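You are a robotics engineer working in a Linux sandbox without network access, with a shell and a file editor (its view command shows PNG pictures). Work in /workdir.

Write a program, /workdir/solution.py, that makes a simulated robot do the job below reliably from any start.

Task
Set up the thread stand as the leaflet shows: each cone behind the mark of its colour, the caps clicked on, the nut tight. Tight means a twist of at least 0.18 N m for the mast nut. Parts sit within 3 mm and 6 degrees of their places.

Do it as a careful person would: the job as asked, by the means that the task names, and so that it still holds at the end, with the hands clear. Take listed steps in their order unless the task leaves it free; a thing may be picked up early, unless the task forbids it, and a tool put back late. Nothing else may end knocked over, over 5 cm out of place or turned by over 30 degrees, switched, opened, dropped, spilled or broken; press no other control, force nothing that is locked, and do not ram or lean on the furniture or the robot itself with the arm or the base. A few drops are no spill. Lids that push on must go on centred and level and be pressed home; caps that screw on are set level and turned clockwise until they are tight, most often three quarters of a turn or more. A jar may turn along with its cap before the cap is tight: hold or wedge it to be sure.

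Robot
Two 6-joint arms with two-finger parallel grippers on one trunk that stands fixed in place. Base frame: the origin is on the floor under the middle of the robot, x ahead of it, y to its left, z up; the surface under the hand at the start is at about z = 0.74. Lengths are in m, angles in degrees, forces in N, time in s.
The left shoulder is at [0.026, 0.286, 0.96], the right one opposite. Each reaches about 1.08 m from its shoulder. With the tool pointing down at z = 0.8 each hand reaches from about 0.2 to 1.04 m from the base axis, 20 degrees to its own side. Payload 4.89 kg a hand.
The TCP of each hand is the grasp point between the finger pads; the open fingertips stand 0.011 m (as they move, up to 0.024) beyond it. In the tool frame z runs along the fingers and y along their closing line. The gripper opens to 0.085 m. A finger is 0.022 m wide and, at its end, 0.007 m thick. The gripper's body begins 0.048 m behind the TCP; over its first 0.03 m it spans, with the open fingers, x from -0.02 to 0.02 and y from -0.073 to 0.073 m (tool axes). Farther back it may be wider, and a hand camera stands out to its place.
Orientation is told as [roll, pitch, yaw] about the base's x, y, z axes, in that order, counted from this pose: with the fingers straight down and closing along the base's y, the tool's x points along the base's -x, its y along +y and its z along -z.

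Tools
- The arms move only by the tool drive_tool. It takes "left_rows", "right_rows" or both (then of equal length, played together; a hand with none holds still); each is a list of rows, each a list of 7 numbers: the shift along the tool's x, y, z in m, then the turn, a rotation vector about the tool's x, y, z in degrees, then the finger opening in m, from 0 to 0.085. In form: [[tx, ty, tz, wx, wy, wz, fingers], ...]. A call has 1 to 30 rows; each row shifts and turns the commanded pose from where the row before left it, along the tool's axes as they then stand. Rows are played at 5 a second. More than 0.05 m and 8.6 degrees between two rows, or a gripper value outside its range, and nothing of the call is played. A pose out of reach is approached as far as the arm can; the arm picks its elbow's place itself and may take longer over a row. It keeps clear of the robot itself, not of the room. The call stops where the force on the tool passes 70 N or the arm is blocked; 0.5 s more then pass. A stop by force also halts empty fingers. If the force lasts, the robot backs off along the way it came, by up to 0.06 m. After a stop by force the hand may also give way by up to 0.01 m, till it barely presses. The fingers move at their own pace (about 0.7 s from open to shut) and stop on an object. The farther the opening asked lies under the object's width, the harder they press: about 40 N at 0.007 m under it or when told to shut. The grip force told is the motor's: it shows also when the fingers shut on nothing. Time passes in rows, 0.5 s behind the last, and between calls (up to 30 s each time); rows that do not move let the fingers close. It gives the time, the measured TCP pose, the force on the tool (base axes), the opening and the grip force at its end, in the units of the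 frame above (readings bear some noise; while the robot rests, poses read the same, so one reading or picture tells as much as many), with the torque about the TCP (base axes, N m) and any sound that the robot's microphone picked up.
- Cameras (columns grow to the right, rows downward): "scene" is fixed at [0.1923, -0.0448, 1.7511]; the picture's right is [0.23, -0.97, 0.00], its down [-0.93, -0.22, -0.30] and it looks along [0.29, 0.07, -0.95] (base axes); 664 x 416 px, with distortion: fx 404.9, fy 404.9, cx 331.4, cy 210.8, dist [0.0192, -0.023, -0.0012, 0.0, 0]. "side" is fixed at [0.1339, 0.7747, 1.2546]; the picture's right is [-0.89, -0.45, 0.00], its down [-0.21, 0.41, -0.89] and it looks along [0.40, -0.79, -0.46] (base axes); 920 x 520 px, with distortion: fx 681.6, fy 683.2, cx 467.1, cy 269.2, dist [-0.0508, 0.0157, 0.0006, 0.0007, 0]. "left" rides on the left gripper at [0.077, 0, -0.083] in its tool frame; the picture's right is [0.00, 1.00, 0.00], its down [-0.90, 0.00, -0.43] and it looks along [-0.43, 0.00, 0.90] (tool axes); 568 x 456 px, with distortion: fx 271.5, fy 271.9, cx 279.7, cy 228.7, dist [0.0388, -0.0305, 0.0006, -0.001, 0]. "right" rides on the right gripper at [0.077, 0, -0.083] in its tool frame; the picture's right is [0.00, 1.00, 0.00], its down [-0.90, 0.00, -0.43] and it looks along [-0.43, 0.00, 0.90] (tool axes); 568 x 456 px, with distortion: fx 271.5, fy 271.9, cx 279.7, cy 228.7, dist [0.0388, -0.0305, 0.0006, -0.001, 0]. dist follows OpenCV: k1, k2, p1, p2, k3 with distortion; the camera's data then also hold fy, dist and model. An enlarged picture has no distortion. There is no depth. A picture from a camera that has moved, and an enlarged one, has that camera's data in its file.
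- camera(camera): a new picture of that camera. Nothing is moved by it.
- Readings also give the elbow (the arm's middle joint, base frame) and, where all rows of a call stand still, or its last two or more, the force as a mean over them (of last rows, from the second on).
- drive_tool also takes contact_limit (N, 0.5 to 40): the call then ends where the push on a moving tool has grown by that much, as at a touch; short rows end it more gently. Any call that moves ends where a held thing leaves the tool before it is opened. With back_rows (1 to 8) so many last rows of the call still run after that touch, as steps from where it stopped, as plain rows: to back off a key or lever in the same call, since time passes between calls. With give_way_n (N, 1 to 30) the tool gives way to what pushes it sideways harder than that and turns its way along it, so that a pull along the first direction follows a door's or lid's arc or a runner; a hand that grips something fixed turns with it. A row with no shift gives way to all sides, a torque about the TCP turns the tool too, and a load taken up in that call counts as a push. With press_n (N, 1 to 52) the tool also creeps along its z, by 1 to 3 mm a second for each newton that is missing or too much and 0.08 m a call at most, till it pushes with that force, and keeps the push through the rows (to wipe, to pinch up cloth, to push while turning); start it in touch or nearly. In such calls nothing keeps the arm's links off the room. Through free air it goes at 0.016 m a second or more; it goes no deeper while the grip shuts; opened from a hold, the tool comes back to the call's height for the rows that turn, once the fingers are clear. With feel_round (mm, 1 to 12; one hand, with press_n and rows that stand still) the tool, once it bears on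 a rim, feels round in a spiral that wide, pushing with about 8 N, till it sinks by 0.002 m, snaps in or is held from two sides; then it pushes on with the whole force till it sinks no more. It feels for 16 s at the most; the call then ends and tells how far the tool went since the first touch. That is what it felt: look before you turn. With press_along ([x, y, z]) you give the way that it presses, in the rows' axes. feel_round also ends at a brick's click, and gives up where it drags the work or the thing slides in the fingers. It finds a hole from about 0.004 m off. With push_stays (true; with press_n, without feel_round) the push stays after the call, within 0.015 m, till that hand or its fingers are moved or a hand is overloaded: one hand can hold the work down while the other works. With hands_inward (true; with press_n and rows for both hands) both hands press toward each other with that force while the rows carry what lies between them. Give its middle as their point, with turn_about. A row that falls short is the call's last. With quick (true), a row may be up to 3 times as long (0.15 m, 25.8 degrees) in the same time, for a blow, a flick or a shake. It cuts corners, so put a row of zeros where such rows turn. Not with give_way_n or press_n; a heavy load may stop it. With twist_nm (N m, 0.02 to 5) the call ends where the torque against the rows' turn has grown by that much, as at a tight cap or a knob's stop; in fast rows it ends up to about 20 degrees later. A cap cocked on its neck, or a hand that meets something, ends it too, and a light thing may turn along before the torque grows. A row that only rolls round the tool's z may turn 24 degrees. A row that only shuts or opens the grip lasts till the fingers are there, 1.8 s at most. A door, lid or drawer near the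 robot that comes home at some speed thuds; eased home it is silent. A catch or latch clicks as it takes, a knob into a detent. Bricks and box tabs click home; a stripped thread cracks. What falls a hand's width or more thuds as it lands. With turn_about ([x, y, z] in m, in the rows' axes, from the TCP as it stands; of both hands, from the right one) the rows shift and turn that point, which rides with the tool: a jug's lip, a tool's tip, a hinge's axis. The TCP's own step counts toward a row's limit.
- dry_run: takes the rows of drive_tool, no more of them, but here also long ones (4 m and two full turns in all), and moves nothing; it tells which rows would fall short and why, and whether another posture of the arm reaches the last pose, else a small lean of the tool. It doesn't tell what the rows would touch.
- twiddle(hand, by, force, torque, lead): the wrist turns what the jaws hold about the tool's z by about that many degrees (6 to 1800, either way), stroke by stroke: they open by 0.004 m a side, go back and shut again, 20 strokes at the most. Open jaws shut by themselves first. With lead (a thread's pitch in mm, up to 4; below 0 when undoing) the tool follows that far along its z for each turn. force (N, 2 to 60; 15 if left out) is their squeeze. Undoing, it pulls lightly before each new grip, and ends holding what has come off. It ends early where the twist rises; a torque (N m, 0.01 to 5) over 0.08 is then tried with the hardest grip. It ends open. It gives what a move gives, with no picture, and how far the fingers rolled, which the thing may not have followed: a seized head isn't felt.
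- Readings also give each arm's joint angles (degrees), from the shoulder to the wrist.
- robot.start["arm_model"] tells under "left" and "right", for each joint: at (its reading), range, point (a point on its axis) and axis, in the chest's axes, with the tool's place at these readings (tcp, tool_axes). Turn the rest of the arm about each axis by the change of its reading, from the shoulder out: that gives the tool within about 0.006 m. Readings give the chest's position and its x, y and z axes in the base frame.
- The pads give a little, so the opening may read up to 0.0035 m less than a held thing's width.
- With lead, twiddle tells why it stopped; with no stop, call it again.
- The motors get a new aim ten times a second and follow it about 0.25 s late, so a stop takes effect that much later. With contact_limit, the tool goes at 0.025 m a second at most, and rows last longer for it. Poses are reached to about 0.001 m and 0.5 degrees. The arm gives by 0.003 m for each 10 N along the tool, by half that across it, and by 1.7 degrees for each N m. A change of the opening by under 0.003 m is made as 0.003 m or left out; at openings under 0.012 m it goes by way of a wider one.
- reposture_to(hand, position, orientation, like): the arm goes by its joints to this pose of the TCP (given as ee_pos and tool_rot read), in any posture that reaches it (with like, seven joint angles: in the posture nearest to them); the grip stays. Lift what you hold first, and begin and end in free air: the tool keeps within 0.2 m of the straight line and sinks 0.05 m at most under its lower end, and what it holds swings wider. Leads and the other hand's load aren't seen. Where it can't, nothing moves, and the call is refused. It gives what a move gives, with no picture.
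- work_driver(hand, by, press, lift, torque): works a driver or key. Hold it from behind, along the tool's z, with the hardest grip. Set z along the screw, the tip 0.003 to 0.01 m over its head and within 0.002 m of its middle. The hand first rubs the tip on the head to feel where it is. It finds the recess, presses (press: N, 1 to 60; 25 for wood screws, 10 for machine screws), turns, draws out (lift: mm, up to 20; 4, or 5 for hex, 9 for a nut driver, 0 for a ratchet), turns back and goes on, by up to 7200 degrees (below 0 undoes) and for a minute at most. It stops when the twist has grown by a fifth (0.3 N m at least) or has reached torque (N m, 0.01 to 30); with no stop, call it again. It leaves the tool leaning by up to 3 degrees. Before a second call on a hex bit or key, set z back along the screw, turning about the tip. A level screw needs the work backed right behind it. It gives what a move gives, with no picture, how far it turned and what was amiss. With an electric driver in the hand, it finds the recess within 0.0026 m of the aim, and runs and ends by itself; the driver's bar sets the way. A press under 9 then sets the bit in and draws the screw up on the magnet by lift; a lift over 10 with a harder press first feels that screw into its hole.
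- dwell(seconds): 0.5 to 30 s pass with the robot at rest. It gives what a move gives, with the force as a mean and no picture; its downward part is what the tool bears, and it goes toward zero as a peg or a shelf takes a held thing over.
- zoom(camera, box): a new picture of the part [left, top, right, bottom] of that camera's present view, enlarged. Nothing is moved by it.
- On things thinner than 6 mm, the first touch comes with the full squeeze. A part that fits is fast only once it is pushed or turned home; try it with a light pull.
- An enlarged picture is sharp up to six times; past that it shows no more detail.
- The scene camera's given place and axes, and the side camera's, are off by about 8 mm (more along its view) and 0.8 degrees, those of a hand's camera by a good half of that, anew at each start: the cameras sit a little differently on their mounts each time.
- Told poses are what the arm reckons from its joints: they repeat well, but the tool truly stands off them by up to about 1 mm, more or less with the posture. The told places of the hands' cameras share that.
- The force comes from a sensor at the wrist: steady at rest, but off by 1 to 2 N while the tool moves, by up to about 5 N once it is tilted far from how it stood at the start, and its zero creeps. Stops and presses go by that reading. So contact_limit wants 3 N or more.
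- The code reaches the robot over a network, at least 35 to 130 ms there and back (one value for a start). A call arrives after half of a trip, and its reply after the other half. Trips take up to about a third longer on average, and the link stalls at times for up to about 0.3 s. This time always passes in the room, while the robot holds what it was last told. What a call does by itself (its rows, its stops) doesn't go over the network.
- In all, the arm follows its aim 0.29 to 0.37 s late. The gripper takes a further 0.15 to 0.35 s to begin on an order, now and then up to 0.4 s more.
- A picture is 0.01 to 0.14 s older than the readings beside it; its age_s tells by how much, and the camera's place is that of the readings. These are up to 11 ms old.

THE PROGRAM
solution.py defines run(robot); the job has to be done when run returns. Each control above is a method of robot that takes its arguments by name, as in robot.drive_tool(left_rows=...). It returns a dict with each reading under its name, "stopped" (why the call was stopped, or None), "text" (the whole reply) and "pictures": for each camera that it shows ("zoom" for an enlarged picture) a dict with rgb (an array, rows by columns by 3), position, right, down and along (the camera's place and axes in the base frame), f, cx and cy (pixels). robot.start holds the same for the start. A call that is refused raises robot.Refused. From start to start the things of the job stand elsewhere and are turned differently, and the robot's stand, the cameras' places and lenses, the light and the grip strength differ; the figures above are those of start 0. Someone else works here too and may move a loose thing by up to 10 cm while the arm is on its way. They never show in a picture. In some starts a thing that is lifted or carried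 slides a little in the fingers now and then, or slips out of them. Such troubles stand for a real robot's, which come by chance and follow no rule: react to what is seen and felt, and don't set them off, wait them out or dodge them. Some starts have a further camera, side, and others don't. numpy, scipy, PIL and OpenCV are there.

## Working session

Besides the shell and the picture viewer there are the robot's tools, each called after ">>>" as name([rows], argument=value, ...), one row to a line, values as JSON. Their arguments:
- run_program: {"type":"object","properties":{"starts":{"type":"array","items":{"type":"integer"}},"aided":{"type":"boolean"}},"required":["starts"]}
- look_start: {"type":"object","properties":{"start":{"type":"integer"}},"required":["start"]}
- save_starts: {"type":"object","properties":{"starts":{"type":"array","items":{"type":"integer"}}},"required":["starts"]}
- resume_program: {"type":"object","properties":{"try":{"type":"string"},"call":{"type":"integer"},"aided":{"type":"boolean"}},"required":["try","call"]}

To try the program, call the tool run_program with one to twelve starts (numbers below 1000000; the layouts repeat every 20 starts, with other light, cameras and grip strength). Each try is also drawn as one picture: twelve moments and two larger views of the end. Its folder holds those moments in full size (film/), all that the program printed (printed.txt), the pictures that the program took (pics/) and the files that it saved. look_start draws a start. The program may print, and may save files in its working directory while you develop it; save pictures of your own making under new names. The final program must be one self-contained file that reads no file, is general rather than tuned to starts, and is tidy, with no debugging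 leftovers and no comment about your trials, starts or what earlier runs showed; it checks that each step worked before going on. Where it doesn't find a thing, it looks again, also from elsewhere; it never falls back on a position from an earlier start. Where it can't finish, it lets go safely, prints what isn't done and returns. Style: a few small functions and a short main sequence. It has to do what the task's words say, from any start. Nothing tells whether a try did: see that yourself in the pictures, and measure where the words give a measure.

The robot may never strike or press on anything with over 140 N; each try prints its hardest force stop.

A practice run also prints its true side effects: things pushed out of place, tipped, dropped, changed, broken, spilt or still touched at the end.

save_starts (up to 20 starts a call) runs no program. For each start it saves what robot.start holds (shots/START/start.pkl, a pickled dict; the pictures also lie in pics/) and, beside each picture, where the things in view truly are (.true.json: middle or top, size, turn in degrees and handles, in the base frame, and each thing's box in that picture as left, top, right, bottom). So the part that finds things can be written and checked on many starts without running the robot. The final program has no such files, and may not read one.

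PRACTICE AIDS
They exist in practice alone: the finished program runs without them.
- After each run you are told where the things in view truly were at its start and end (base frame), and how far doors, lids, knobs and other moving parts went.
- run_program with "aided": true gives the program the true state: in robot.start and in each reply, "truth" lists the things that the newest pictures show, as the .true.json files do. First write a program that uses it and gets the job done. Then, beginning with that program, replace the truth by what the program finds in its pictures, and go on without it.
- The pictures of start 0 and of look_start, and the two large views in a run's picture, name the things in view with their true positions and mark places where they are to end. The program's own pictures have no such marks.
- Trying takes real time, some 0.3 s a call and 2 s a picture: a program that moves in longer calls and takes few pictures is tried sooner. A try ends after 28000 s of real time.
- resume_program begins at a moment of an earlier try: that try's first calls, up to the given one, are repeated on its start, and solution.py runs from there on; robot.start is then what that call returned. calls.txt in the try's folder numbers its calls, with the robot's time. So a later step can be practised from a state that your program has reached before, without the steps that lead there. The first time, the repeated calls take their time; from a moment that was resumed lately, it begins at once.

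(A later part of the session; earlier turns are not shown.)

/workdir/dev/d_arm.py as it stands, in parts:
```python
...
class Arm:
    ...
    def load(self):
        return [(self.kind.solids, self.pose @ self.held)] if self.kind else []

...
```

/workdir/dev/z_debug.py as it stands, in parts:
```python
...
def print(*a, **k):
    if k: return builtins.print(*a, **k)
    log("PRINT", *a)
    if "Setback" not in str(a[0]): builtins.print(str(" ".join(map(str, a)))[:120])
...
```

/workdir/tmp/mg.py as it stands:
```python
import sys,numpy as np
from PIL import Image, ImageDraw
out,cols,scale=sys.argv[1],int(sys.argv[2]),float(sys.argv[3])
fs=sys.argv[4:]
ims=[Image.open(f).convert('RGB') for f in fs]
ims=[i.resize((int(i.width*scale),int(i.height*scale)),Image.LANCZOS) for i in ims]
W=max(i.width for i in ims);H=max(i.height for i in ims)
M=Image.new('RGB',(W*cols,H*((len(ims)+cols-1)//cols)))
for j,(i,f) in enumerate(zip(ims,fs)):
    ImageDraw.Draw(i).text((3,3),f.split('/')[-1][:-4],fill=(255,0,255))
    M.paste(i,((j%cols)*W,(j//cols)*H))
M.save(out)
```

```bash
cd /workdir; grep -E "STEP|SETBACK|fit (stand|holder|pin)" runs/023_start56/log.txt | sed 's/loose.*//; s/  */ /g' | cut -c1-140 | sed -n '1,200p' | awk 'NR>=8' | head -90; grep -B3 -A3 "147 N" runs/023_start56/log.txt | cut -c1-420 | head -8
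```

```text
[82|144s] fit pin share 0.53 (533.3,-30.5,858.9|[ -0. -0. -89.5]) d (-0.6,-0.0,-0.4|[-0. -0. -0.])
[88|155s] ==== STEP 2 cushion try 0 
[98|172s] fit stand share 0.44 (526.4,-82.1,737.1|[ 0. -0. -89.5]) d (-1.1,0.6,-0.1|[ 0. -0. -0.])
[101|178s] fit stand share 0.55 (526.9,-83.2,737.2|[ 0. 0. -89.3]) d (0.1,1.0,-0.0|[0. 0. 0.1])
[104|182s] fit stand share 0.46 (525.3,-85.5,737.2|[ -0. 0. -89.6]) d (2.3,-0.6,-0.0|[ 0. -0. -0.2])
[107|186s] fit stand share 0.76 (527.1,-83.7,737.2|[ -0. 0. -89.7]) d (0.6,1.2,-0.0|[ 0. 0. -0.2])
[107|186s] SETBACK the stand had been moved
[109|189s] ==== STEP 2 cushion try 1 
[111|194s] fit stand share 0.63 (525.9,-82.6,737.2|[ 0. -0. -89.8]) d (-1.2,-1.1,-0.1|[ 0. -0. -0.1])
[114|200s] fit stand share 0.71 (525.9,-83.8,737.2|[ -0. 0. -89.5]) d (0.1,-1.2,-0.0|[-0. 0. 0.2])
[114|200s] SETBACK the stand had been moved
[116|202s] ==== STEP 2 cushion try 2 
[118|207s] fit stand share 0.53 (526.2,-82.6,737.1|[ -0. -0. -89.8]) d (-1.2,0.3,-0.1|[ 0. -0. -0.3])
[121|214s] fit stand share 0.58 (526.8,-85.0,737.2|[ -0. 0. -89.2]) d (1.2,0.9,-0.0|[-0. -0. 0.3])
[124|218s] fit stand share 0.56 (526.1,-83.4,737.2|[ -0. 0. -89.8]) d (-0.4,0.3,-0.0|[-0. 0. -0.4])
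[127|223s] fit stand share 0.85 (526.8,-83.8,737.2|[ 0. 0. -89.5]) d (0.0,0.9,0.0|[ 0. 0. -0.])
[127|223s] SETBACK the stand had been moved
[129|225s] ==== STEP 2 cushion try 3 
[131|230s] fit stand share 0.8 (526.3,-82.9,737.1|[ -0. -0. -89.4]) d (-0.9,-0.4,-0.1|[ 0. -0. 0.])
[133|231s] fit pin share 0.34 (534.4,-134.6,859.0|[ -0. 0. -89.4]) d (-0.2,-0.4,-0.1|[-0. 0. 0.])
[139|241s] ==== STEP 3 cushion try 0 
[149|256s] fit stand share 0.76 (526.3,-81.5,737.1|[ 0. -0. -89.7]) d (-1.4,-0.0,-0.0|[ 0. 0. -0.3])
[151|258s] fit pin share 0.75 (534.8,-204.4,858.9|[ -0. 0. -89.7]) d (0.9,-0.0,-0.2|[-0. -0. 0.])
[157|269s] ==== STEP 4 holder try 0 
[162|276s] fit holder share 0.54 (788.8,175.3,739.7|[-0. -0. -0.]) d (-0.1,0.5,1.1|[-0. -0. -0.])
[164|278s] fit holder share 0.81 (788.6,175.4,740.5|[-0. 0. -0.]) d (-0.2,0.1,0.8|[-0. 0. -0.])
[169|285s] fit stand share 0.93 (525.6,-83.8,737.1|[ -0. 0. -89.6]) d (2.3,-0.8,0.1|[-0. -0. 0.1])
[170|286s] fit holder share 0.76 (533.5,7.4,877.2|[ -0.1 0.1 -90.1]) d (-0.3,-0.1,0.5|[-0. 0.2 0. ])
[170|286s] fit holder share 0.76 (533.5,7.6,877.4|[ -0. 0.3 -90.1]) d (-0.5,-0.1,0.7|[-0.1 0.3 0. ])
[170|286s] fit holder share 0.75 (533.6,7.6,877.4|[ 0.2 0.1 -90.1]) d (-0.5,-0.0,0.7|[ 0.2 0.3 -0. ])
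[171|287s] fit pin share 0.96 (533.3,38.5,859.2|[ -0. 0. -89.6]) d (-0.3,0.6,0.1|[-0. 0. -0.])
[177|298s] fit holder share 0.73 (532.9,39.8,763.6|[ -0.4 0.3 -89.6]) d (-1.6,0.2,3.5|[-0.5 -0.1 0. ])
[179|300s] fit holder share 0.77 (533.2,39.9,763.9|[ -0.1 0.2 -89.6]) d (-1.7,0.4,3.7|[-0.2 0.1 -0. ])
[181|302s] fit holder share 0.68 (533.4,39.7,763.6|[ -0. -0.5 -89.6]) d (-1.5,0.7,3.4|[ 0.3 -0.3 -0. ])
[183|304s] ==== STEP 4 holder try 1 
[186|308s] fit holder share 0.74 (654.5,33.7,739.9|[ 0. -0. -0.]) d (0.2,0.7,1.3|[ 0. -0. -0.])
[188|310s] fit holder share 0.88 (654.2,33.8,740.7|[ 0. -0. 0.]) d (-0.2,0.0,0.8|[0. 0. 0.])
[193|317s] fit stand share 0.94 (525.9,-83.8,737.2|[ -0. 0. -89.5]) d (-0.0,0.3,0.0|[-0. -0. 0.1])
[194|318s] fit holder share 0.75 (532.7,2.7,875.8|[ -0.3 -0.1 -89.5]) d (0.2,-0.0,0.2|[-0. 0.1 0. ])
[194|318s] fit holder share 0.76 (532.7,2.7,875.9|[ -0.2 -0.1 -89.5]) d (0.1,-0.0,0.2|[-0. 0.1 -0. ])
[194|318s] fit holder share 0.76 (532.6,2.3,874.6|[ 1.1 1.3 -89.5]) d (0.5,-0.1,-1.0|[-0. 1.8 -0. ])
[195|319s] fit pin share 0.86 (533.3,38.5,859.3|[ -0. 0. -89.5]) d (-0.2,0.4,0.1|[-0. 0. 0.])
[201|335s] fit holder share 0.39 (536.7,40.1,760.9|[ -1.2 1.1 -89.5]) d (-1.8,3.8,0.8|[-1.5 -0.1 0. ])
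[203|337s] fit holder share 0.27 (533.4,38.9,759.1|[ 1.2 -0.7 -89.5]) d (-0.6,0.5,-1.1|[ 1.2 0.3 -0. ])
[205|340s] fit holder share 0.37 (536.9,38.1,759.0|[ -0.6 1. -89.5]) d (0.1,4.1,-1.2|[-1. 0.3 0. ])
[207|341s] ==== STEP 4 holder try 2 
[210|346s] fit holder share 0.67 (468.9,318.8,740.0|[-0. -0. 0.]) d (-1.3,0.7,1.4|[-0. -0. 0.])
[212|348s] fit holder share 0.82 (468.8,319.0,741.0|[-0. 0. -0.]) d (-0.0,0.2,0.9|[0. 0. 0.])
[217|356s] fit stand share 0.86 (525.9,-83.7,737.2|[ -0. -0. -89.6]) d (-0.1,0.0,0.0|[-0. -0. -0.])
[218|357s] fit holder share 0.83 (531.7,3.2,876.5|[ 0.4 0.2 -89.7]) d (-0.1,-0.1,0.2|[-0. 0.2 0. ])
[218|357s] fit holder share 0.84 (531.7,3.3,876.5|[ 0.4 0.2 -89.7]) d (-0.2,-0.2,0.3|[-0.1 0.3 0. ])
[218|357s] fit holder share 0.83 (531.7,3.3,876.5|[ 0.4 0.2 -89.7]) d (-0.2,-0.2,0.3|[-0.1 0.3 0. ])
[219|358s] fit pin share 0.57 (533.6,38.9,859.2|[ -0. -0. -89.6]) d (-0.6,0.6,0.0|[ 0. 0. -0.])
[225|370s] fit holder share 0.51 (536.6,39.5,759.7|[ -2. 1.2 -89.6]) d (-1.1,3.6,-0.5|[-2. -0.5 -0. ])
[227|372s] fit holder share 0.31 (530.7,38.2,759.7|[ 0.8 -1. -89.6]) d (0.1,-2.3,-0.5|[ 1.2 -0.1 0. ])
[229|375s] fit holder share 0.36 (536.3,37.2,758.8|[ -1.3 1.6 -89.6]) d (1.2,3.3,-1.4|[-1.8 0.2 0. ])
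[231|376s] ==== STEP 4 holder try 3 
[234|381s] fit holder share 0.68 (536.8,339.2,739.9|[ 0. -0. -0.]) d (-1.0,0.7,1.2|[ 0. -0. -0.])
[236|382s] fit holder share 0.89 (536.6,339.3,740.6|[-0. 0. 0.]) d (-0.1,0.1,0.8|[-0. 0. 0.])
[241|390s] fit stand share 0.84 (525.5,-84.2,737.2|[ -0. -0. -89.6]) d (0.5,-0.4,0.0|[ 0. -0. -0.])
[242|391s] fit holder share 0.82 (533.4,3.5,875.1|[ 0.4 0.3 -89.7]) d (-0.1,-0.1,0.2|[ 0. 0.2 -0. ])
[242|391s] fit holder share 0.8 (533.4,3.6,875.2|[ 0.3 0.5 -89.7]) d (-0.2,-0.1,0.4|[-0.1 0.2 -0. ])
[242|391s] fit holder share 0.84 (533.3,3.7,875.3|[ 0.3 0.5 -89.7]) d (-0.3,-0.2,0.4|[-0.2 0.2 -0. ])
[243|392s] fit pin share 0.3 (532.2,37.1,859.2|[ -0. 0. -89.6]) d (0.7,-0.5,-0.0|[-0. -0. 0.])
[248|413s] SETBACK the holder missed the pin
[250|417s] ==== STEP 4 holder try 4 
[252|420s] fit stand share 0.81 (525.7,-83.9,737.2|[ -0. -0. -89.5]) d (-0.3,0.2,-0.0|[0. 0. 0.1])
[253|421s] fit holder share 0.55 (533.1,1.2,877.6|[ -0.1 -0. -89.7]) d (1.1,0.1,1.9|[-0. 0.1 -0. ])
[253|421s] fit holder share 0.81 (533.1,2.3,879.6|[ -0. 0.1 -89.7]) d (-0.0,0.0,3.9|[-0.1 0.2 -0. ])
[253|421s] fit holder share 0.82 (533.0,2.4,879.7|[ -0. 0.2 -89.7]) d (-0.1,0.0,4.0|[-0.2 0.3 -0. ])
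[254|422s] fit pin share 0.3 (532.4,37.3,859.3|[ 0. -0. -89.5]) d (0.9,-0.4,0.2|[ 0. 0. -0.])
[258|441s] SETBACK the left arm was held up (None)
[262|457s] ==== STEP 4 holder try 5 
[264|460s] fit stand share 0.78 (525.7,-84.4,737.2|[ -0. -0. -89.7]) d (0.5,-0.0,-0.0|[-0. -0. -0.1])
[265|462s] fit holder share 0.82 (533.0,2.7,876.1|[ 0.2 -0.2 -89.7]) d (-0.2,-0.1,-0.0|[-0. 0.3 -0. ])
[265|462s] fit holder share 0.81 (533.1,2.8,876.1|[ 0.3 -0.1 -89.7]) d (-0.3,-0.1,0.0|[-0. 0.5 -0. ])
[265|462s] fit holder share 0.84 (533.0,2.8,876.1|[ 0.3 -0.1 -89.7]) d (-0.3,-0.1,0.0|[-0. 0.5 -0. ])
[266|463s] fit pin share 0.37 (532.8,36.9,859.3|[ 0. -0. -89.7]) d (0.8,-0.2,0.1|[0. 0. 0.])
[270|481s] SETBACK the left arm was held up (None)
[275|497s] ==== STEP 4 holder try 7 
[277|500s] fit stand share 0.81 (525.8,-84.2,737.1|[ -0. -0. -89.7]) d (-0.2,0.1,-0.1|[ 0. 0. -0.])
[278|501s] fit holder share 0.87 (532.8,2.8,876.3|[ 0. 0.2 -89.8]) d (-0.1,0.1,0.1|[ 0. 0.3 -0. ])
[278|501s] fit holder share 0.87 (532.8,2.9,876.4|[ 0.1 0.2 -89.8]) d (-0.2,0.2,0.2|[ 0. 0.4 -0. ])
[278|501s] fit holder share 0.86 (532.8,2.9,876.4|[ 0.1 0.3 -89.8]) d (-0.2,0.2,0.2|[ 0. 0.4 -0. ])
[279|502s] fit pin share 0.34 (533.0,37.0,859.2|[ -0. 0. -89.7]) d (0.8,-0.1,0.1|[-0. 0. 0.])
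[283|518s] SETBACK the left arm was held up (None)
[288|534s] ==== STEP 4 holder try 9 
[290|537s] fit stand share 0.83 (525.8,-84.5,737.1|[ -0. 0. -89.9]) d (0.3,-0.0,0.0|[-0. 0. -0.2])
[291|538s] fit holder share 0.85 (533.5,2.4,875.9|[ -0.3 -0.2 -89.4]) d (-0.1,-0.1,-0.0|[-0. -0.3 -0. ])
[291|538s] fit holder share 0.85 (533.5,2.3,876.0|[ -0.7 -0.4 -89.4]) d (-0.0,-0.1,0.1|[-0.1 -0.6 -0. ])
[297|557s] fit holder share 0.82 (534.2,36.7,871.4|[  0.   -0.3 -89.9]) d (-0.2,0.1,0.1|[ 0.1  0.3 -0. ])
[297|558s] fit holder share 0.83 (534.1,37.0,871.3|[  0.4   0.3 -89.9]) d (-0.4,0.1,0.0|[-0.1  1.  -0. ])
[297|558s] fit holder share 0.85 (534.1,36.9,871.3|[  0.4   0.4 -89.9]) d (-0.4,0.0,-0.0|[-0.2  1.1 -0. ])
[298|566s]    drive l 17  t 445.4 [0.5004, 0.3312, 0.7854] [0.0, -0.8, -29.6] F [-1.0, 0.3, 2.8] gap 0.026 27.7 Tq [-0.04, 0.06, -0.02] STOP stops so far: 1, the hardest at 147 N / stopped in row 17 (left hand): the force on the tool passed its limit at 147 N (the readings are from after the stop); the commanded pose is now the measured one
[298|566s] SETBACK the left arm was held up (stopped in row 17 (left hand): the force on the tool passed its limit at 147 N (the readings are from after the stop); the commanded pose is now the measured one)
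[298|566s] PRINT Setback: the left arm was held up (stopped in row 17 (left hand): the force on the tool passed its limit at 147 N (the readings are from after the stop); the commanded pose is now the measured one)
[299|568s]    drive l 6  t 447.3 [0.4995, 0.3311, 0.9249] [0.0, -0.8, -29.6] F [-0.3, 0.3, -0.3] gap 0.026 17.9 Tq [-0.04, -0.05, -0.01]  stops so far: 1, the hardest at 147 N
[299|568s]       off goal [-0.9 -0.1  0. ] [-0. -0. -0.]
```

```bash
cd /workdir; for s in 47 48 49 51 52 53; do grep -B2 "left the tool" runs/023_start$s/log.txt | grep drive | sed 's/  */ /g; s/, /,/g; s/Tq \[[^]]*\]//; s/; the commanded.*//' | cut -c1-230; done; for s in 43 47 48 51 55; do grep -m1 -B8 "SETBACK no" runs/023_start$s/log.txt | grep -E "fit|STEP" | sed 's/  */ /g' | cut -c1-200; done
```

```text
[245|401s] drive l 1 t 392.6 [0.5999,0.1643,0.8162] [0.1,-0.1,0.0] F [-0.4,0.0,0.0] gap 0.0416 27.7  
[246|404s] drive l 21 t 394.1 [0.5998,0.1643,0.9585] [0.1,-0.1,-0.1] F [-0.9,-0.2,0.2] gap 0.0356 0.2  STOP stopped in row 5 (left hand): the held thing left the tool
[246|425s] drive l 1 t 402.9 [0.7906,0.2074,0.8155] [0.1,0.3,0.1] F [0.2,0.8,-0.3] gap 0.0422 25.5  
[247|426s] drive l 20 t 404.8 [0.7419,0.1962,0.9579] [-0.1,0.0,0.1] F [0.1,1.3,-0.4] gap 0.0348 0.2  STOP heard: thud / stopped in row 6 (left hand): the held thing left the tool
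[261|437s] drive r 1 t 437.5 [0.4496,0.1022,0.8152] [-0.2,0.1,-0.2] F [-0.6,-0.4,0.5] gap 0.0417 16.0  
[262|439s] drive r 22 t 440.5 [0.5279,-0.0334,0.9567] [0.2,0.0,39.6] F [-0.2,-0.4,-0.1] gap 0.0347 0.0  STOP heard: thud / stopped in row 11 (right hand): the held thing left the tool
[190|314s] drive l 1 t 305.3 [0.3753,0.3542,0.789] [0.1,-0.2,0.3] F [-0.6,-0.5,0.8] gap 0.0257 19.3  
[191|316s] drive l 21 t 307.4 [0.3993,0.3072,0.9308] [0.3,0.3,9.8] F [-1.1,0.3,0.3] gap 0.0205 0.1  STOP heard: thud / stopped in row 7 (left hand): the held thing left the tool
[236|371s] drive l 1 t 393.8 [0.7407,0.1899,0.8159] [0.1,-0.2,0.0] F [0.0,-0.7,0.9] gap 0.0416 17.4  
[237|373s] drive l 19 t 396.1 [0.7293,0.1348,0.958] [0.2,0.1,13.8] F [0.4,-0.2,-0.4] gap 0.0335 0.0  STOP heard: thud / stopped in row 7 (left hand): the held thing left the tool
[97|165s] drive r 1 t 156.5 [0.7655,-0.0171,0.7643] [0.1,0.3,-14.7] F [-0.5,-0.4,2.7] gap 0.0481 10.4  
[98|167s] drive r 23 t 158.1 [0.7638,-0.0171,0.9296] [0.3,0.0,-14.2] F [-0.1,0.1,-0.5] gap 0.044 0.1  STOP heard: thud / stopped in row 6 (right hand): the held thing left the tool
[204|323s] drive l 1 t 322.7 [0.5651,0.2258,0.7898] [-0.1,0.1,0.2] F [0.1,-0.6,2.7] gap 0.0257 19.1  
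[205|324s] drive l 21 t 324.6 [0.5781,0.1993,0.9308] [0.0,0.2,10.1] F [0.7,0.1,0.1] gap 0.0189 0.0  STOP heard: thud / stopped in row 7 (left hand): the held thing left the tool
[44|93s] ==== STEP 0 cushion try 0 loose: hol48,31 hol57,29 cus39,-47 cap35,-32 cap41,-33 cap42,-38 cap42,-27 rac58,-37 nut66,-32 yel63,16 red67,24 blu50,23 hol59,23 gre48,14 cus37,22 cus43,-12 cus46,
[47|103s] fit cushion share 0.94 (369.4,223.5,740.2|[ 0. -0. 0.]) d (0.5,-1.0,0.2|[ 0. -0. 0.])
[49|105s] fit cushion share 0.08 (364.9,221.5,739.8|[-0. -0. -0.]) d (-4.5,-2.0,-0.4|[-0. -0. -0.])
[172|296s] ==== STEP 7 holder try 0 loose: cap53,-38 rac61,-31 cap38,-24 cap48,-24 cap46,-36 yel70,13 nut74,-24 gui36,-6 gre61,16 red73,27 hol54,40 blu60,29
[175|300s] fit holder share 0.72 (542.8,401.6,741.0|[ 0. 0. -0.]) d (-0.8,0.4,0.5|[ 0. 0. -0.])
[177|302s] fit holder share 0.0 (542.8,401.6,741.0|[ 0. 0. -0.]) d (-0.0,0.0,0.0|[-0. 0. -0.])
[120|209s] fit cushion share 0.87 (575.7,70.4,754.7|[ -0.2 -0. 102.8]) d (0.4,-0.2,0.4|[-0.1 0.2 -0. ])
[120|209s] ==== STEP 4 holder try 0 loose: red80,21 hol57,31 rac61,-33 cap53,-28 nut68,-32 yel70,20 cap49,-22 hol64,41 gre47,13 blu59,24 hol40,19 hol47,22 gui42,-8 cap41,-26 cap50,-38
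[123|212s] fit holder share 0.7 (474.8,216.7,741.0|[ 0. -0. 0.]) d (-0.9,0.6,1.0|[ 0. -0. 0.])
[125|215s] fit holder share 0.07 (477.4,219.5,741.0|[-0. -0. -0.]) d (2.5,2.8,-0.0|[-0. -0. -0.])
[67|135s] fit cushion share 0.98 (723.9,-127.8,740.6|[ 0. -0. -0.]) d (0.2,-0.4,0.5|[ 0. -0. -0.])
[69|137s] fit cushion share 0.25 (726.3,-126.9,740.4|[ 0. -0. -0.]) d (2.4,1.0,-0.2|[ 0. -0. 0.])
[129|219s] fit holder share 0.67 (628.2,320.7,740.9|[0. 0. 0.]) d (-0.1,0.2,0.7|[0. 0. 0.])
[131|221s] fit holder share 0.08 (633.7,319.1,742.5|[ 0. -0. -0.]) d (5.5,-1.6,1.6|[ 0. -0. -0.])
```

```bash
cd /workdir; grep -A12 -m1 "291|538s" runs/023_start56/log.txt | sed 's/  */ /g; s/, /,/g; s/Tq \[[^]]*\]//' | cut -c1-170 | tail -9; python3 - <<'E'
import pickle,glob,numpy as np
from scipy.spatial.transform import Rotation as R
np.set_printoptions(precision=2,suppress=True,linewidth=200)
for d in sorted(glob.glob('/workdir/runs/02[13]_*')):
    S=pickle.load(open(d+'/state00.pkl','rb'))
    print(d[-2:],'table %.1f'%(S['bench']['table']*1000),'stand',S['bench']['stand'][:3,3]*1000,*[np.r_[a['mount_error'][:3,3]*1000,R.from_matrix(a['mount_error'][:3,:3]).as_rotvec(degrees=True)] for a in S['arms']])
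E
R=runs/023_start56; python3 tmp/mg.py tmp/m.png 3 0.75 $R/f098sta.jpg $R/f101sta.jpg $R/f104sta.jpg $R/f169sta.jpg $R/f177hol.jpg $R/f133pin.jpg; ls $R/pics | head -30 | tr '\n' ' '
```

```text
[293|541s] drive l 4 t 437.1 [0.534,0.0382,0.9203] [0.0,-1.1,-89.8] F [0.2,-0.1,-0.3] gap 0.026 23.4  
[293|541s] off goal [0.4 0.2 0.9] [-0.2 0.2 -0.1]
[294|545s] drive l 3 t 438.4 [0.5338,0.0377,0.9159] [0.1,-1.0,-89.9] F [-1.4,1.5,20.2] gap 0.026 24.2  
[295|551s] drive l 3 t 439.7 [0.5341,0.0376,0.9157] [0.1,-1.2,-89.9] F [-5.4,1.7,38.0] gap 0.026 23.9  
[296|555s] drive l 3 t 441.0 [0.5339,0.0375,0.9156] [0.3,-1.4,-89.9] F [-6.5,1.8,54.9] gap 0.026 23.7  
[296|555s] SETBACK the left arm was held up (None)
[296|555s] PRINT Setback: the left arm was held up (None)
[296|555s] PRINT Not done: holder,holder,holder,holder,yellow cone,green cone,red cone,blue cone,cap,cap,cap,cap,mast foot,mast rod,guide bar,nut
[296|556s] > put_down left 
41 table 740.1 stand [522.33  20.17 740.45] [  5.61  -3.84 -12.56   0.4    0.03   0.25] [-1.9   3.96 -1.93 -0.01  0.27  0.2 ]
42 table 739.7 stand [470.47  68.61 739.13] [ 1.63  0.34  3.92 -0.2   0.02  0.35] [-0.5  -3.99 -3.67  0.18 -0.4  -0.11]
44 table 740.0 stand [561.21  60.46 740.04] [ 1.91  0.27  0.37  0.1  -0.21 -0.2 ] [-1.88  1.83  4.17 -0.09  0.34  0.13]
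45 table 739.6 stand [507.91  39.47 739.71] [ 0.08  2.76 -3.63 -0.03 -0.08 -0.09] [-1.76 -0.08  3.97  0.21 -0.21 -0.26]
43 table 740.0 stand [596.31 -76.39 740.07] [-0.59 -6.76 -0.49  0.17  0.12 -0.29] [ 0.56  0.49  1.12  0.25  0.26 -0.33]
46 table 739.7 stand [463.93 -73.05 739.57] [-6.67  1.6  -2.11  0.35  0.26  0.58] [-4.25  0.06 -0.43  0.01 -0.08 -0.29]
47 table 740.4 stand [582.68 -58.07 740.75] [ 0.03  4.08  4.26 -0.58  0.33  0.04] [ 4.85  2.65 -1.05 -0.38 -0.56  0.29]
48 table 740.0 stand [610.75 -46.84 740.23] [  1.6    3.85 -10.1    0.16   0.08  -0.19] [ 3.94  3.36  0.99  0.3  -0.13 -0.04]
49 table 739.9 stand [ 622.06 -144.93  739.45] [-0.1   1.32 -3.84 -0.36 -0.2  -0.37] [-2.94 -0.11  4.21 -0.03 -0.21 -0.24]
50 table 740.2 stand [478.02   9.63 740.08] [ 3.37 -3.2  -0.04 -0.23  0.08  0.07] [-5.18 -3.47  0.41 -0.21 -0.25  0.3 ]
51 table 740.1 stand [583.87   3.52 740.42] [-3.93  4.5   4.82  0.26  0.19  0.26] [ 1.02  1.91 -1.06  0.08 -0.67 -0.03]
52 table 740.7 stand [699.24 -32.62 741.31] [-1.16  0.97 -8.1  -0.54 -0.05  0.04] [-2.04  1.89  2.08 -0.14  0.05 -0.26]
53 table 740.2 stand [671.43  11.7  740.14] [ 5.21 -2.42  5.02  0.45 -0.11 -0.19] [ 3.09  3.42  0.55 -0.29  0.19  0.07]
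54 table 739.8 stand [573.96   9.53 739.91] [ 5.35 -0.15  2.52  0.39  0.33  0.3 ] [-1.67 -2.58 -3.34 -0.27 -0.18 -0.13]
55 table 740.2 stand [577.42 -82.51 740.4 ] [ 1.92  1.62  5.74  0.11 -0.32  0.03] [-5.33 -0.97  7.29  0.07  0.26  0.2 ]
56 table 738.6 stand [525.64 -83.26 737.42] [ -1.41   2.54 -10.63   0.4   -0.24  -0.16] [ 3.47 -0.51 -7.33  0.04  0.57 -0.21]
000_left.json 000_left.png 000_right.json 000_right.png 000_scene.json 000_scene.png 000_side.json 000_side.png 007_left.json 007_left.png 010_left.json 010_left.png 012_left.json 012_left.png 014_left.json 014_left.png 017_left.json 017_left.png 019_left.json 019_left.png 022_left.json 022_left.png 024_left.json 024_left.png 027_left.json 027_left.png 033_right.json 033_right.png 035_right.json 035_right.png 
```

View /workdir/tmp/m.png

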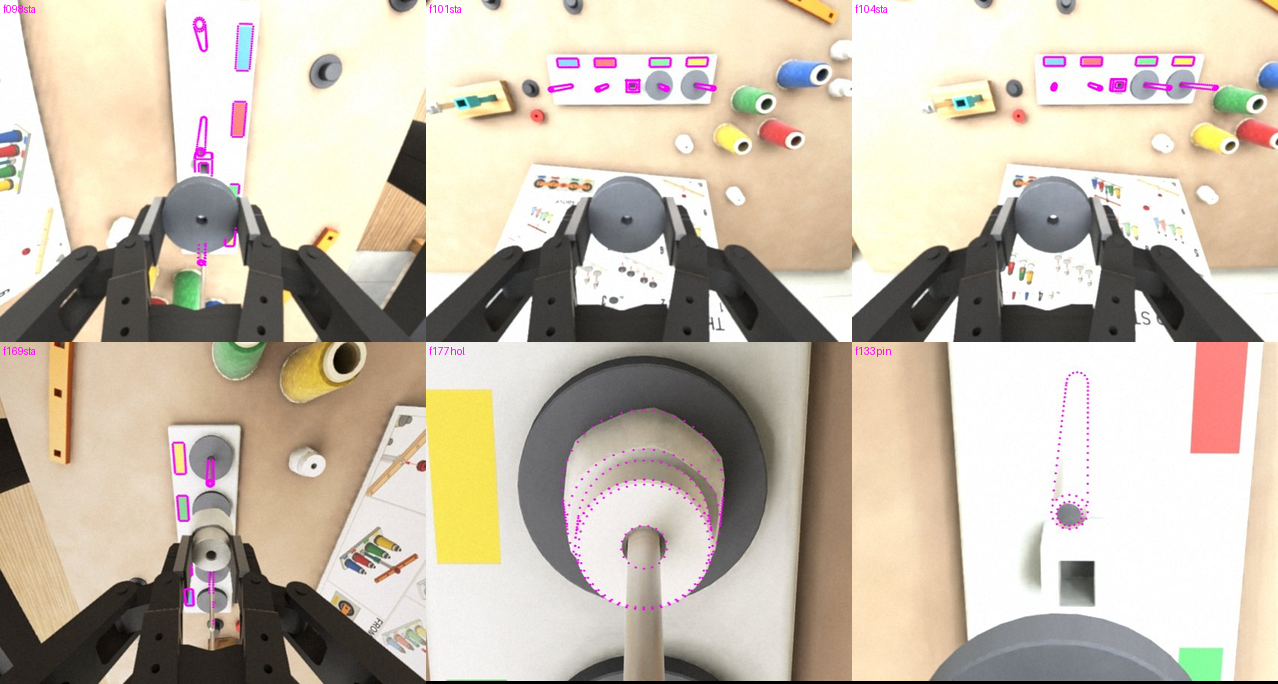

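```bash
cd /workdir; python3 - <<'E'
import pickle,numpy as np
np.set_printoptions(precision=3,suppress=True,linewidth=200)
S=pickle.load(open('shots/0/start.pkl','rb'))
m=S['arm_model']['left']
print({k:v for k,v in m.items() if k!='joints'} if isinstance(m,dict) else m)
for j in m.get('joints',[]): print(j)
E
grep -h -A3 "> enter left .*cone" runs/023_start50/log.txt runs/023_start54/log.txt | grep -o "gap [0-9.]* [0-9.]*" | tr '\n' ';'
python3 tmp/mg.py tmp/m.png 3 0.75 $(ls runs/023_start47/f362*.jpg runs/023_start49/f290*.jpg runs/023_start52/f265*.jpg | head -3) $(ls runs/023_start50/f*rod.jpg | sed -n '2p;4p') $(ls runs/023_start54/f*rod.jpg | sed -n '4p')
```

```text
{'at': [14.23, 7.28, 0.0, 101.01, 108.37, 89.95, 14.24], 'range': [[-170.0, 170.0], [-95.0, 112.0], [0.0, 0.0], [2.0, 164.0], [-66.0, 273.0], [-170.0, 170.0], [-175.0, 175.0]], 'point': [[0.06, 0.42, 0.0], [0.0261, 0.2862, 0.0], [0.0261, 0.2862, 0.0], [0.1105, 0.4, 0.4216], [0.4713, 0.3085, 0.2985], [0.44, 0.1854, 0.2985], [0.5371, 0.1607, 0.1986]], 'axis': [[0.0, 0.0, -1.0], [0.2458, 0.9693, 0.0], [0.0, 0.0, 0.0], [0.2458, 0.9693, 0.0], [-0.2458, -0.9693, 0.0], [0.9693, -0.2458, 0.0012], [-0.001, 0.0011, 1.0]], 'slides': [False, False, False, False, False, False, False], 'tcp': [0.5372, 0.1605, 0.0566], 'tool_axes': [[-1.0, -0.0001, -0.001], [-0.0001, 1.0, -0.0011], [0.001, -0.0011, -1.0]]}
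gap 0.0416 18.9;gap 0.042 19.4;gap 0.0408 19.0;gap 0.0416 19.4;gap 0.0412 37.9;gap 0.042 43.0;gap 0.0407 32.7;gap 0.0416 43.0;
```

View /workdir/tmp/m.png

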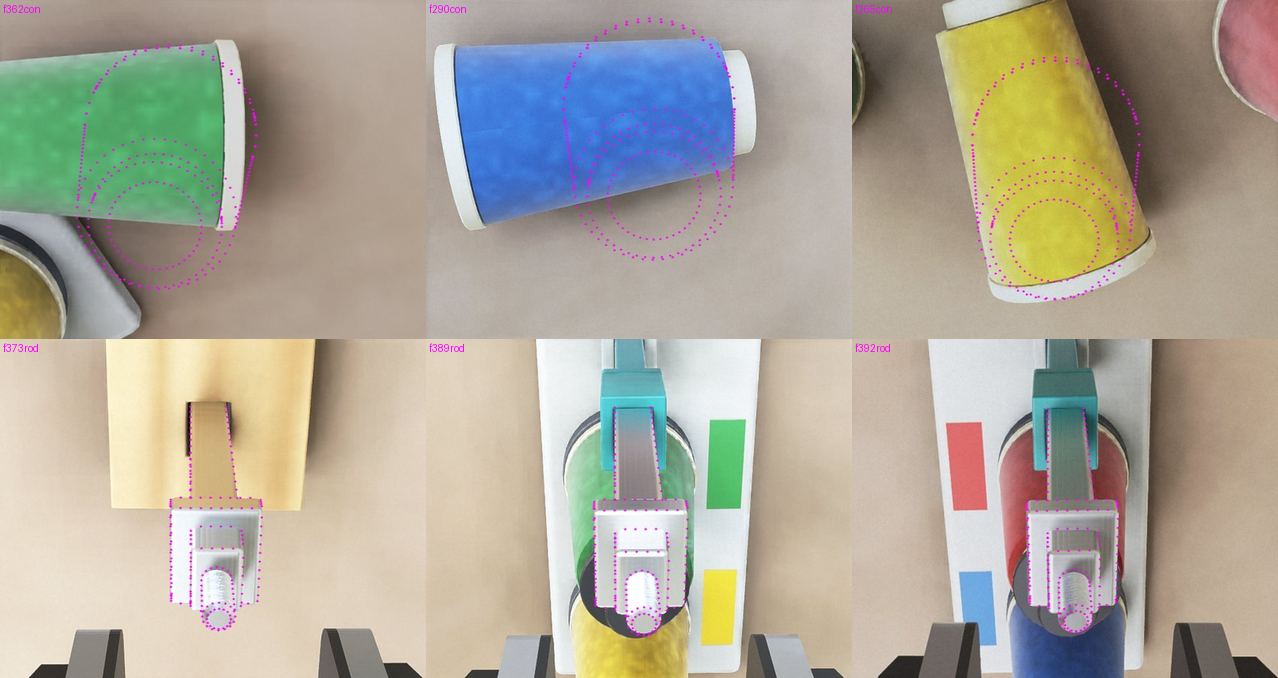

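```bash
cd /workdir; for s in 43 55; do grep -B16 -m1 "SETBACK the cap missed" runs/023_start$s/log.txt | grep -vE "stand" | sed 's/  */ /g; s/, /,/g; s/Tq \[[^]]*\]//; s/; the commanded.*//' | cut -c1-170 | tail -13;  grep -A22 -m1 "SETBACK the cap missed" runs/023_start$s/log.txt | grep -E "fit (cap|pin)|contact" | sed 's/  */ /g; s/, /,/g; s/Tq \[[^]]*\]//; s/; the commanded.*//' | cut -c1-170; done; for d in runs/021_start4[15] runs/023_start{43,50,51,54,55}; do echo -n "$d snaps $(grep -c 'heard: snap' $d/log.txt) strokes $(grep -c twist_nm $d/log.txt) : "; awk '/twist_nm/{n=0; s=""} /drive . 1 /{ if (match($0,/gap [0-9.]+ [0-9.]+ Tq \[[^]]*\]/)) {split(substr($0,RSTART,RLENGTH),a,/[ \]]+/); s=s" "a[7]; g=(a[3]>g?a[3]:g)}} END{print s, "grip", g}' $d/log.txt; done
```

```text
[324|551s] drive r 1 t 528.1 [0.4244,-0.3809,0.77] [0.0,0.0,-44.7] F [-0.3,-0.3,-0.5] gap 0.0181 21.8  
[324|551s] > enter right cap
[325|554s] drive r 18 t 532.5 [0.6084,-0.0629,0.912] [0.1,0.3,-103.6] F [0.0,0.1,-0.7] gap 0.0181 22.3  
[325|554s] off goal [ 0.4 -0.8 0.7] [ 0.2 -0.1 -0.1]
[327|557s] fit cap share 1.0 (608.3,-63.3,882.3|[ -0.1 -0.1 -103.6]) d (0.7,-0.1,-0.5|[-0.1 -0.3 -0. ])
[327|557s] fit cap share 1.0 (608.2,-63.4,882.2|[ -0.1 -0.1 -103.6]) d (0.7,-0.1,-0.6|[-0.1 -0.4 -0. ])
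[327|557s] fit cap share 1.0 (608.2,-63.4,882.1|[ -0.1 -0.1 -103.6]) d (0.8,-0.1,-0.6|[-0.1 -0.4 -0. ])
[328|558s] fit pin share 1.0 (616.3,-27.7,862.3|[ -0. 0. -103.4]) d (-0.4,-0.0,0.1|[ 0. -0. -0.])
[329|559s] drive r 4 t 534.9 [0.6162,-0.0274,0.9082] [0.0,0.3,-103.6] F [0.0,-0.3,-1.0] gap 0.0181 21.9  
[330|560s] drive r 3 t 536.2 [0.6174,-0.0271,0.8955] [0.1,0.3,-103.6] F [-0.4,-0.3,-0.7] gap 0.0181 21.9  
[330|560s] off goal [ 0.9 0.3 -0.5] [-0. -0.1 -0. ]
[331|564s] drive r 1 {'contact_limit': 12} t 537.7 [0.6171,-0.0271,0.8898] [0.0,0.3,-103.6] F [0.1,-0.5,-0.6] gap 0.0181 21.9  STOP stopped in row 1 (right hand): the for
[331|564s] SETBACK the cap missed the pin
[336|570s] fit cap share 0.91 (608.2,-62.9,881.9|[ -0.1 -0.1 -103.6]) d (0.6,0.0,0.1|[-0. 0. -0.])
[336|570s] fit cap share 0.95 (608.0,-63.5,882.6|[ -6. -4.1 -103.5]) d (1.2,-0.1,0.8|[-0.5 -6.2 -0. ])
[336|570s] fit cap share 0.96 (608.0,-63.4,882.6|[ -6.3 -3.9 -103.5]) d (1.2,-0.1,0.8|[-0.8 -6.3 -0. ])
[337|572s] fit pin share 1.0 (616.3,-27.7,862.3|[ -0. 0. -103.5]) d (-0.5,0.0,0.1|[ 0. -0. 0.])
[340|578s] drive r 1 {'contact_limit': 12} t 547.8 [0.6165,-0.0267,0.881] [0.1,0.3,-103.1] F [-0.8,-1.5,5.4] gap 0.0181 22.0  
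[345|600s] fit cap share 0.94 (616.1,-28.0,849.0|[ -0.4 -0.3 -103.5]) d (-0.2,-0.0,-0.2|[ 0. -0.5 0. ])
[310|501s] drive r 1 t 508.9 [0.5691,-0.3613,0.7702] [0.2,0.0,0.1] F [0.1,-0.4,1.1] gap 0.0177 40.0  
[310|501s] > enter right cap
[311|505s] drive r 19 t 513.5 [0.5823,-0.064,0.9104] [-0.3,-0.1,-77.3] F [0.2,-0.3,0.7] gap 0.0177 39.6  
[311|505s] off goal [ 0.9 0.4 -1.4] [-0.3 0.3 -0.2]
[313|507s] fit cap share 0.95 (582.3,-64.3,880.7|[ -0.4 -0.1 -77.3]) d (0.2,0.1,-0.3|[ 0. -0.1 0. ])
[313|507s] fit cap share 0.95 (582.3,-64.4,880.7|[ -0.5 -0.1 -77.3]) d (0.2,0.0,-0.4|[-0. -0.2 -0. ])
[313|507s] fit cap share 0.93 (582.2,-64.4,880.6|[ -0.6 -0. -77.3]) d (0.3,0.0,-0.4|[-0.1 -0.2 -0. ])
[314|508s] fit pin share 1.0 (573.5,-30.0,862.7|[ 0. -0. -77.2]) d (-0.3,-0.1,0.1|[-0. 0. 0.])
[315|509s] drive r 4 t 515.9 [0.5734,-0.0306,0.9087] [0.4,0.3,-76.9] F [0.0,-0.8,0.7] gap 0.0177 39.9  
[315|509s] off goal [ 0. -0.7 0.3] [ 0.2 -0.4 0.2]
[316|510s] drive r 3 t 517.2 [0.5736,-0.0294,0.896] [0.4,0.3,-76.9] F [0.0,-0.1,0.9] gap 0.0177 40.1  
[317|513s] drive r 1 {'contact_limit': 12} t 518.7 [0.5734,-0.0299,0.8899] [0.3,0.3,-76.9] F [0.1,-0.4,0.0] gap 0.0177 39.5  STOP stopped in row 1 (right hand): the force
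[317|513s] SETBACK the cap missed the pin
[322|519s] fit cap share 0.99 (581.0,-64.1,881.8|[ -0.3 -0.3 -77.4]) d (0.2,-0.0,0.1|[ 0. -0.5 0. ])
[322|519s] fit cap share 0.97 (581.0,-64.2,881.8|[ -0.5 -0.4 -77.4]) d (0.3,-0.1,0.1|[-0. -0.6 0. ])
[322|519s] fit cap share 0.96 (581.0,-64.2,881.8|[ -0.5 -0.4 -77.4]) d (0.3,-0.1,0.1|[-0.1 -0.7 -0. ])
[323|520s] fit pin share 1.04 (573.6,-30.1,862.8|[ 0. -0. -77.2]) d (-0.2,-0.0,0.1|[0. 0. 0.])
[326|525s] drive r 1 {'contact_limit': 12} t 528.9 [0.5737,-0.0302,0.8798] [-0.1,0.5,-77.3] F [-0.5,-0.2,2.7] gap 0.0177 39.5  
[331|548s] fit cap share 0.89 (573.5,-30.2,849.8|[ -0.2 -0.4 -77.2]) d (-0.2,-0.2,0.1|[ 0.1 -0.4 -0. ])
runs/021_start41 snaps 4 strokes 10 :  0.03 0.03 0.23 0.26 0.15 0.3 0.37 0.02 -0.15 grip 33.5
runs/021_start45 snaps 4 strokes 10 :  0.0 0.01 0.17 0.25 0.35 0.0 -0.34 grip 31.4
runs/023_start43 snaps 4 strokes 10 :  -0.01 0.0 0.04 0.13 0.17 0.25 0.32 0.0 0.0 grip 22.4
runs/023_start50 snaps 4 strokes 10 :  -0.01 -0.01 0.1 0.18 0.14 0.08 0.15 0.26 0.06 0.08 0.1 0.11 0.14 0.16 0.18 0.18 0.14 0.01 0.21 0.23 0.26 0.26 0.28 0.0 0.14 grip 20.3
runs/023_start51 snaps 4 strokes 10 :  0.01 0.02 0.09 0.1 0.11 0.13 0.15 0.18 0.18 0.21 0.22 0.18 0.22 0.26 0.28 0.29 0.32 0.01 0.12 grip 33.3
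runs/023_start54 snaps 4 strokes 10 :  0.02 0.01 0.07 0.08 0.1 0.11 0.14 0.16 0.18 0.16 0.2 0.24 0.24 0.25 0.29 0.0 -0.1 grip 44.6
runs/023_start55 snaps 4 strokes 10 :  -0.01 -0.01 0.21 0.3 -0.03 -0.18 grip 40.4
```

```bash
cd /workdir; for d in runs/023_start{50,43} runs/021_start41; do echo $d; n=$(grep -n twist_nm $d/log.txt | tail -2 | head -1 | cut -d: -f1); tail -n +$n $d/log.txt | grep drive | sed -E 's/.*drive (.) ([0-9]+) .*t ([0-9.]+) (\[[^]]*\]) (\[[^]]*\]) F (\[[^]]*\]) gap ([0-9.]+) ([0-9.]+) Tq (\[[^]]*\])(.*)/\1\2 \5 \6 \7 \9/; s/, /,/g' | head -n -7 | cut -c1-100; done
```

```text
runs/023_start50
r10 [0.2,-0.1,-112.0] [-0.1,0.0,0.0] 0.0264 [-0.02,0.01,0.01]
r1 [0.2,-0.1,-112.0] [0.0,0.3,0.0] 0.0356 [-0.03,-0.01,-0.01]
r10 [0.1,0.0,111.8] [0.0,0.8,0.1] 0.0356 [-0.1,-0.01,0.0]
r3 [0.1,0.0,111.7] [0.3,0.8,-0.2] 0.0356 [-0.1,0.04,0.0]
r1 [0.1,0.0,111.7] [0.1,0.8,0.0] 0.0268 [-0.1,0.02,0.0]
r10 [0.2,-0.1,-28.6] [0.5,0.2,0.3] 0.0264 [0.04,0.08,-0.03]
r1 [0.2,-0.1,-27.0] [0.0,-0.3,0.4] 0.0356 [0.05,0.02,-0.01]
r6 [0.0,0.1,111.9] [0.7,0.6,-0.1] 0.0356 [-0.07,0.11,0.0]
r3 [0.0,0.1,111.8] [0.4,0.6,0.1] 0.0356 [-0.08,0.06,-0.02]
r1 [-0.2,-0.2,112.2] [-0.1,0.8,0.9] 0.0268 [-0.1,-0.02,-0.01]
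r1 [-0.2,-0.2,104.4] [0.2,-1.1,-0.5] 0.0268 [0.06,0.04,0.1]
r1 [-0.1,-0.1,96.5] [-0.7,-1.4,0.6] 0.0268 [-0.02,-0.04,0.18]
r1 [-0.1,0.0,88.6] [-0.6,-0.8,0.5] 0.0268 [-0.01,-0.02,0.14]
r1 [-0.2,0.0,80.2] [0.7,-0.4,0.2] 0.0268 [0.01,0.09,0.08]
r1 [-0.2,0.0,72.7] [0.6,-0.9,1.0] 0.026 [0.0,0.01,0.15]
r1 [-0.2,-0.4,64.6] [0.7,-1.8,0.1] 0.0264 [-0.07,-0.03,0.26]
r1 [-0.4,-0.4,56.3] [0.9,-0.9,0.4] 0.0268 [0.06,-0.05,0.06]
r1 [-0.2,-0.3,48.3] [0.8,-0.1,0.3] 0.0268 [-0.06,0.09,0.08]
r1 [-0.2,-0.2,40.4] [0.9,-0.8,0.4] 0.0268 [-0.01,0.16,0.1]
r1 [-0.2,-0.2,32.6] [0.2,-0.8,-0.2] 0.0268 [0.02,0.03,0.11]
r1 [0.0,-0.3,24.5] [0.3,-0.5,0.3] 0.0268 [-0.17,0.02,0.14]
r1 [0.0,-0.3,16.3] [0.9,-1.2,0.6] 0.0268 [-0.04,0.05,0.16]
r1 [-0.2,-0.3,8.8] [0.9,-2.1,0.4] 0.0268 [0.01,0.03,0.18]
r1 [0.2,-0.2,0.4] [0.5,-0.2,0.1] 0.0268 [-0.2,-0.01,0.18]
r1 [0.0,-0.2,-7.5] [0.6,-0.1,0.2] 0.0268 [-0.15,0.08,0.14]
r1 [0.0,-0.2,-15.6] [0.4,-0.2,0.3] 0.0264 [0.02,0.04,0.01]
r1 [-0.1,-0.2,-23.4] [-0.2,-2.1,0.8] 0.026 [0.02,0.01,0.21]
r1 [0.3,-0.1,-31.3] [0.0,-1.9,0.7] 0.0264 [-0.07,0.15,0.23]
r1 [0.1,-0.2,-39.3] [-0.7,-2.5,0.0] 0.0264 [-0.02,0.08,0.26]
r1 [0.3,0.1,-47.3] [-1.1,-2.2,0.2] 0.0264 [-0.06,0.03,0.26]
r1 [0.0,-0.1,-55.2] [-1.4,-2.2,0.7] 0.0264 [-0.05,0.07,0.28]
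r1 [0.1,0.0,-55.8] [0.0,-0.1,0.0] 0.0376 [0.03,0.0,0.0]
l1 [0.0,-50.1,-4.1] [1.4,-0.4,1.1] 0.0604 [0.07,0.3,0.14]
runs/023_start43
r10 [0.1,-0.1,-111.9] [-0.4,0.0,-0.9] 0.0263 [0.05,-0.05,0.03]
r1 [0.1,-0.1,-112.0] [-0.4,0.0,-0.8] 0.0355 [0.02,-0.05,-0.01]
r10 [-0.1,-0.1,112.0] [-0.3,-0.1,-0.8] 0.0355 [0.01,-0.05,-0.01]
r3 [0.1,0.3,112.0] [-0.2,0.0,-0.6] 0.0355 [0.0,-0.03,-0.02]
r1 [0.1,0.3,112.0] [-0.2,-0.1,-0.4] 0.0266 [0.03,-0.02,-0.01]
r10 [-0.1,0.0,-21.8] [0.6,-1.2,-0.7] 0.0259 [0.19,-0.03,0.01]
r1 [-0.1,0.0,-14.8] [-0.3,-0.2,-1.1] 0.0355 [0.04,-0.04,-0.01]
r6 [0.0,-0.1,111.7] [-0.5,-0.2,-0.7] 0.0355 [0.04,-0.08,-0.01]
r3 [0.2,0.4,112.2] [-0.3,0.2,-0.7] 0.0355 [-0.02,-0.03,0.0]
r1 [0.2,0.4,112.2] [-0.8,-0.1,-0.8] 0.0266 [0.01,-0.11,0.0]
r1 [0.2,0.4,104.2] [-1.0,-0.3,-0.6] 0.0266 [0.06,-0.06,0.04]
r1 [0.3,0.4,96.4] [-1.5,0.0,-0.6] 0.0266 [0.02,-0.03,0.13]
r1 [0.0,0.4,88.5] [-2.1,0.2,-0.7] 0.0259 [-0.08,0.02,0.17]
r1 [0.1,0.5,80.7] [-2.8,-1.2,-0.3] 0.0259 [0.08,-0.01,0.25]
r1 [0.2,0.5,72.8] [-2.8,-0.3,-0.3] 0.0263 [0.0,0.03,0.32]
r1 [-0.3,0.4,72.2] [-0.6,0.0,-0.3] 0.0385 [0.01,-0.08,0.0]
runs/021_start41
r10 [0.3,0.2,-111.9] [0.7,-0.3,-0.7] 0.0268 [0.03,0.16,0.03]
r1 [0.3,0.2,-111.9] [0.8,-0.1,-0.6] 0.0355 [0.06,0.1,0.0]
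r10 [-0.3,-0.2,112.3] [0.7,-0.3,-0.7] 0.0355 [0.06,0.1,0.02]
r3 [0.1,0.4,111.7] [0.8,-0.1,-0.2] 0.0355 [0.02,0.11,0.01]
r1 [0.1,0.4,111.7] [0.6,-0.1,-0.3] 0.0264 [0.02,0.08,0.02]
r10 [-0.2,-0.3,-25.2] [2.4,-0.2,-1.2] 0.026 [0.1,0.13,-0.11]
r1 [-0.2,-0.3,-24.2] [1.0,-0.3,-1.3] 0.0352 [0.09,0.13,0.03]
r6 [0.0,0.6,111.9] [1.3,0.0,-0.1] 0.0352 [0.03,0.15,0.03]
r3 [0.1,-0.3,111.9] [1.5,0.3,-0.9] 0.0352 [-0.03,0.2,0.03]
r1 [0.1,-0.3,111.9] [1.7,0.1,-0.9] 0.0268 [0.01,0.21,0.03]
r1 [0.2,-0.3,104.7] [-0.6,-0.3,-0.4] 0.0268 [0.08,0.14,0.23]
r1 [0.3,-0.3,96.4] [-0.7,-0.7,0.0] 0.0268 [-0.02,0.16,0.26]
r1 [0.4,-0.2,88.2] [0.1,-0.6,-1.1] 0.0264 [0.06,0.14,0.15]
r1 [0.4,-0.2,80.9] [-1.0,-0.6,-0.8] 0.026 [0.04,0.14,0.3]
r1 [0.2,0.1,72.8] [-2.4,-0.5,-0.2] 0.0264 [0.01,0.14,0.37]
r1 [0.2,0.2,72.3] [0.2,-0.6,-0.4] 0.0384 [0.09,0.02,0.02]
l1 [0.2,-49.9,-87.9] [0.9,4.7,3.0] 0.0604 [-0.07,0.15,-0.15]
```

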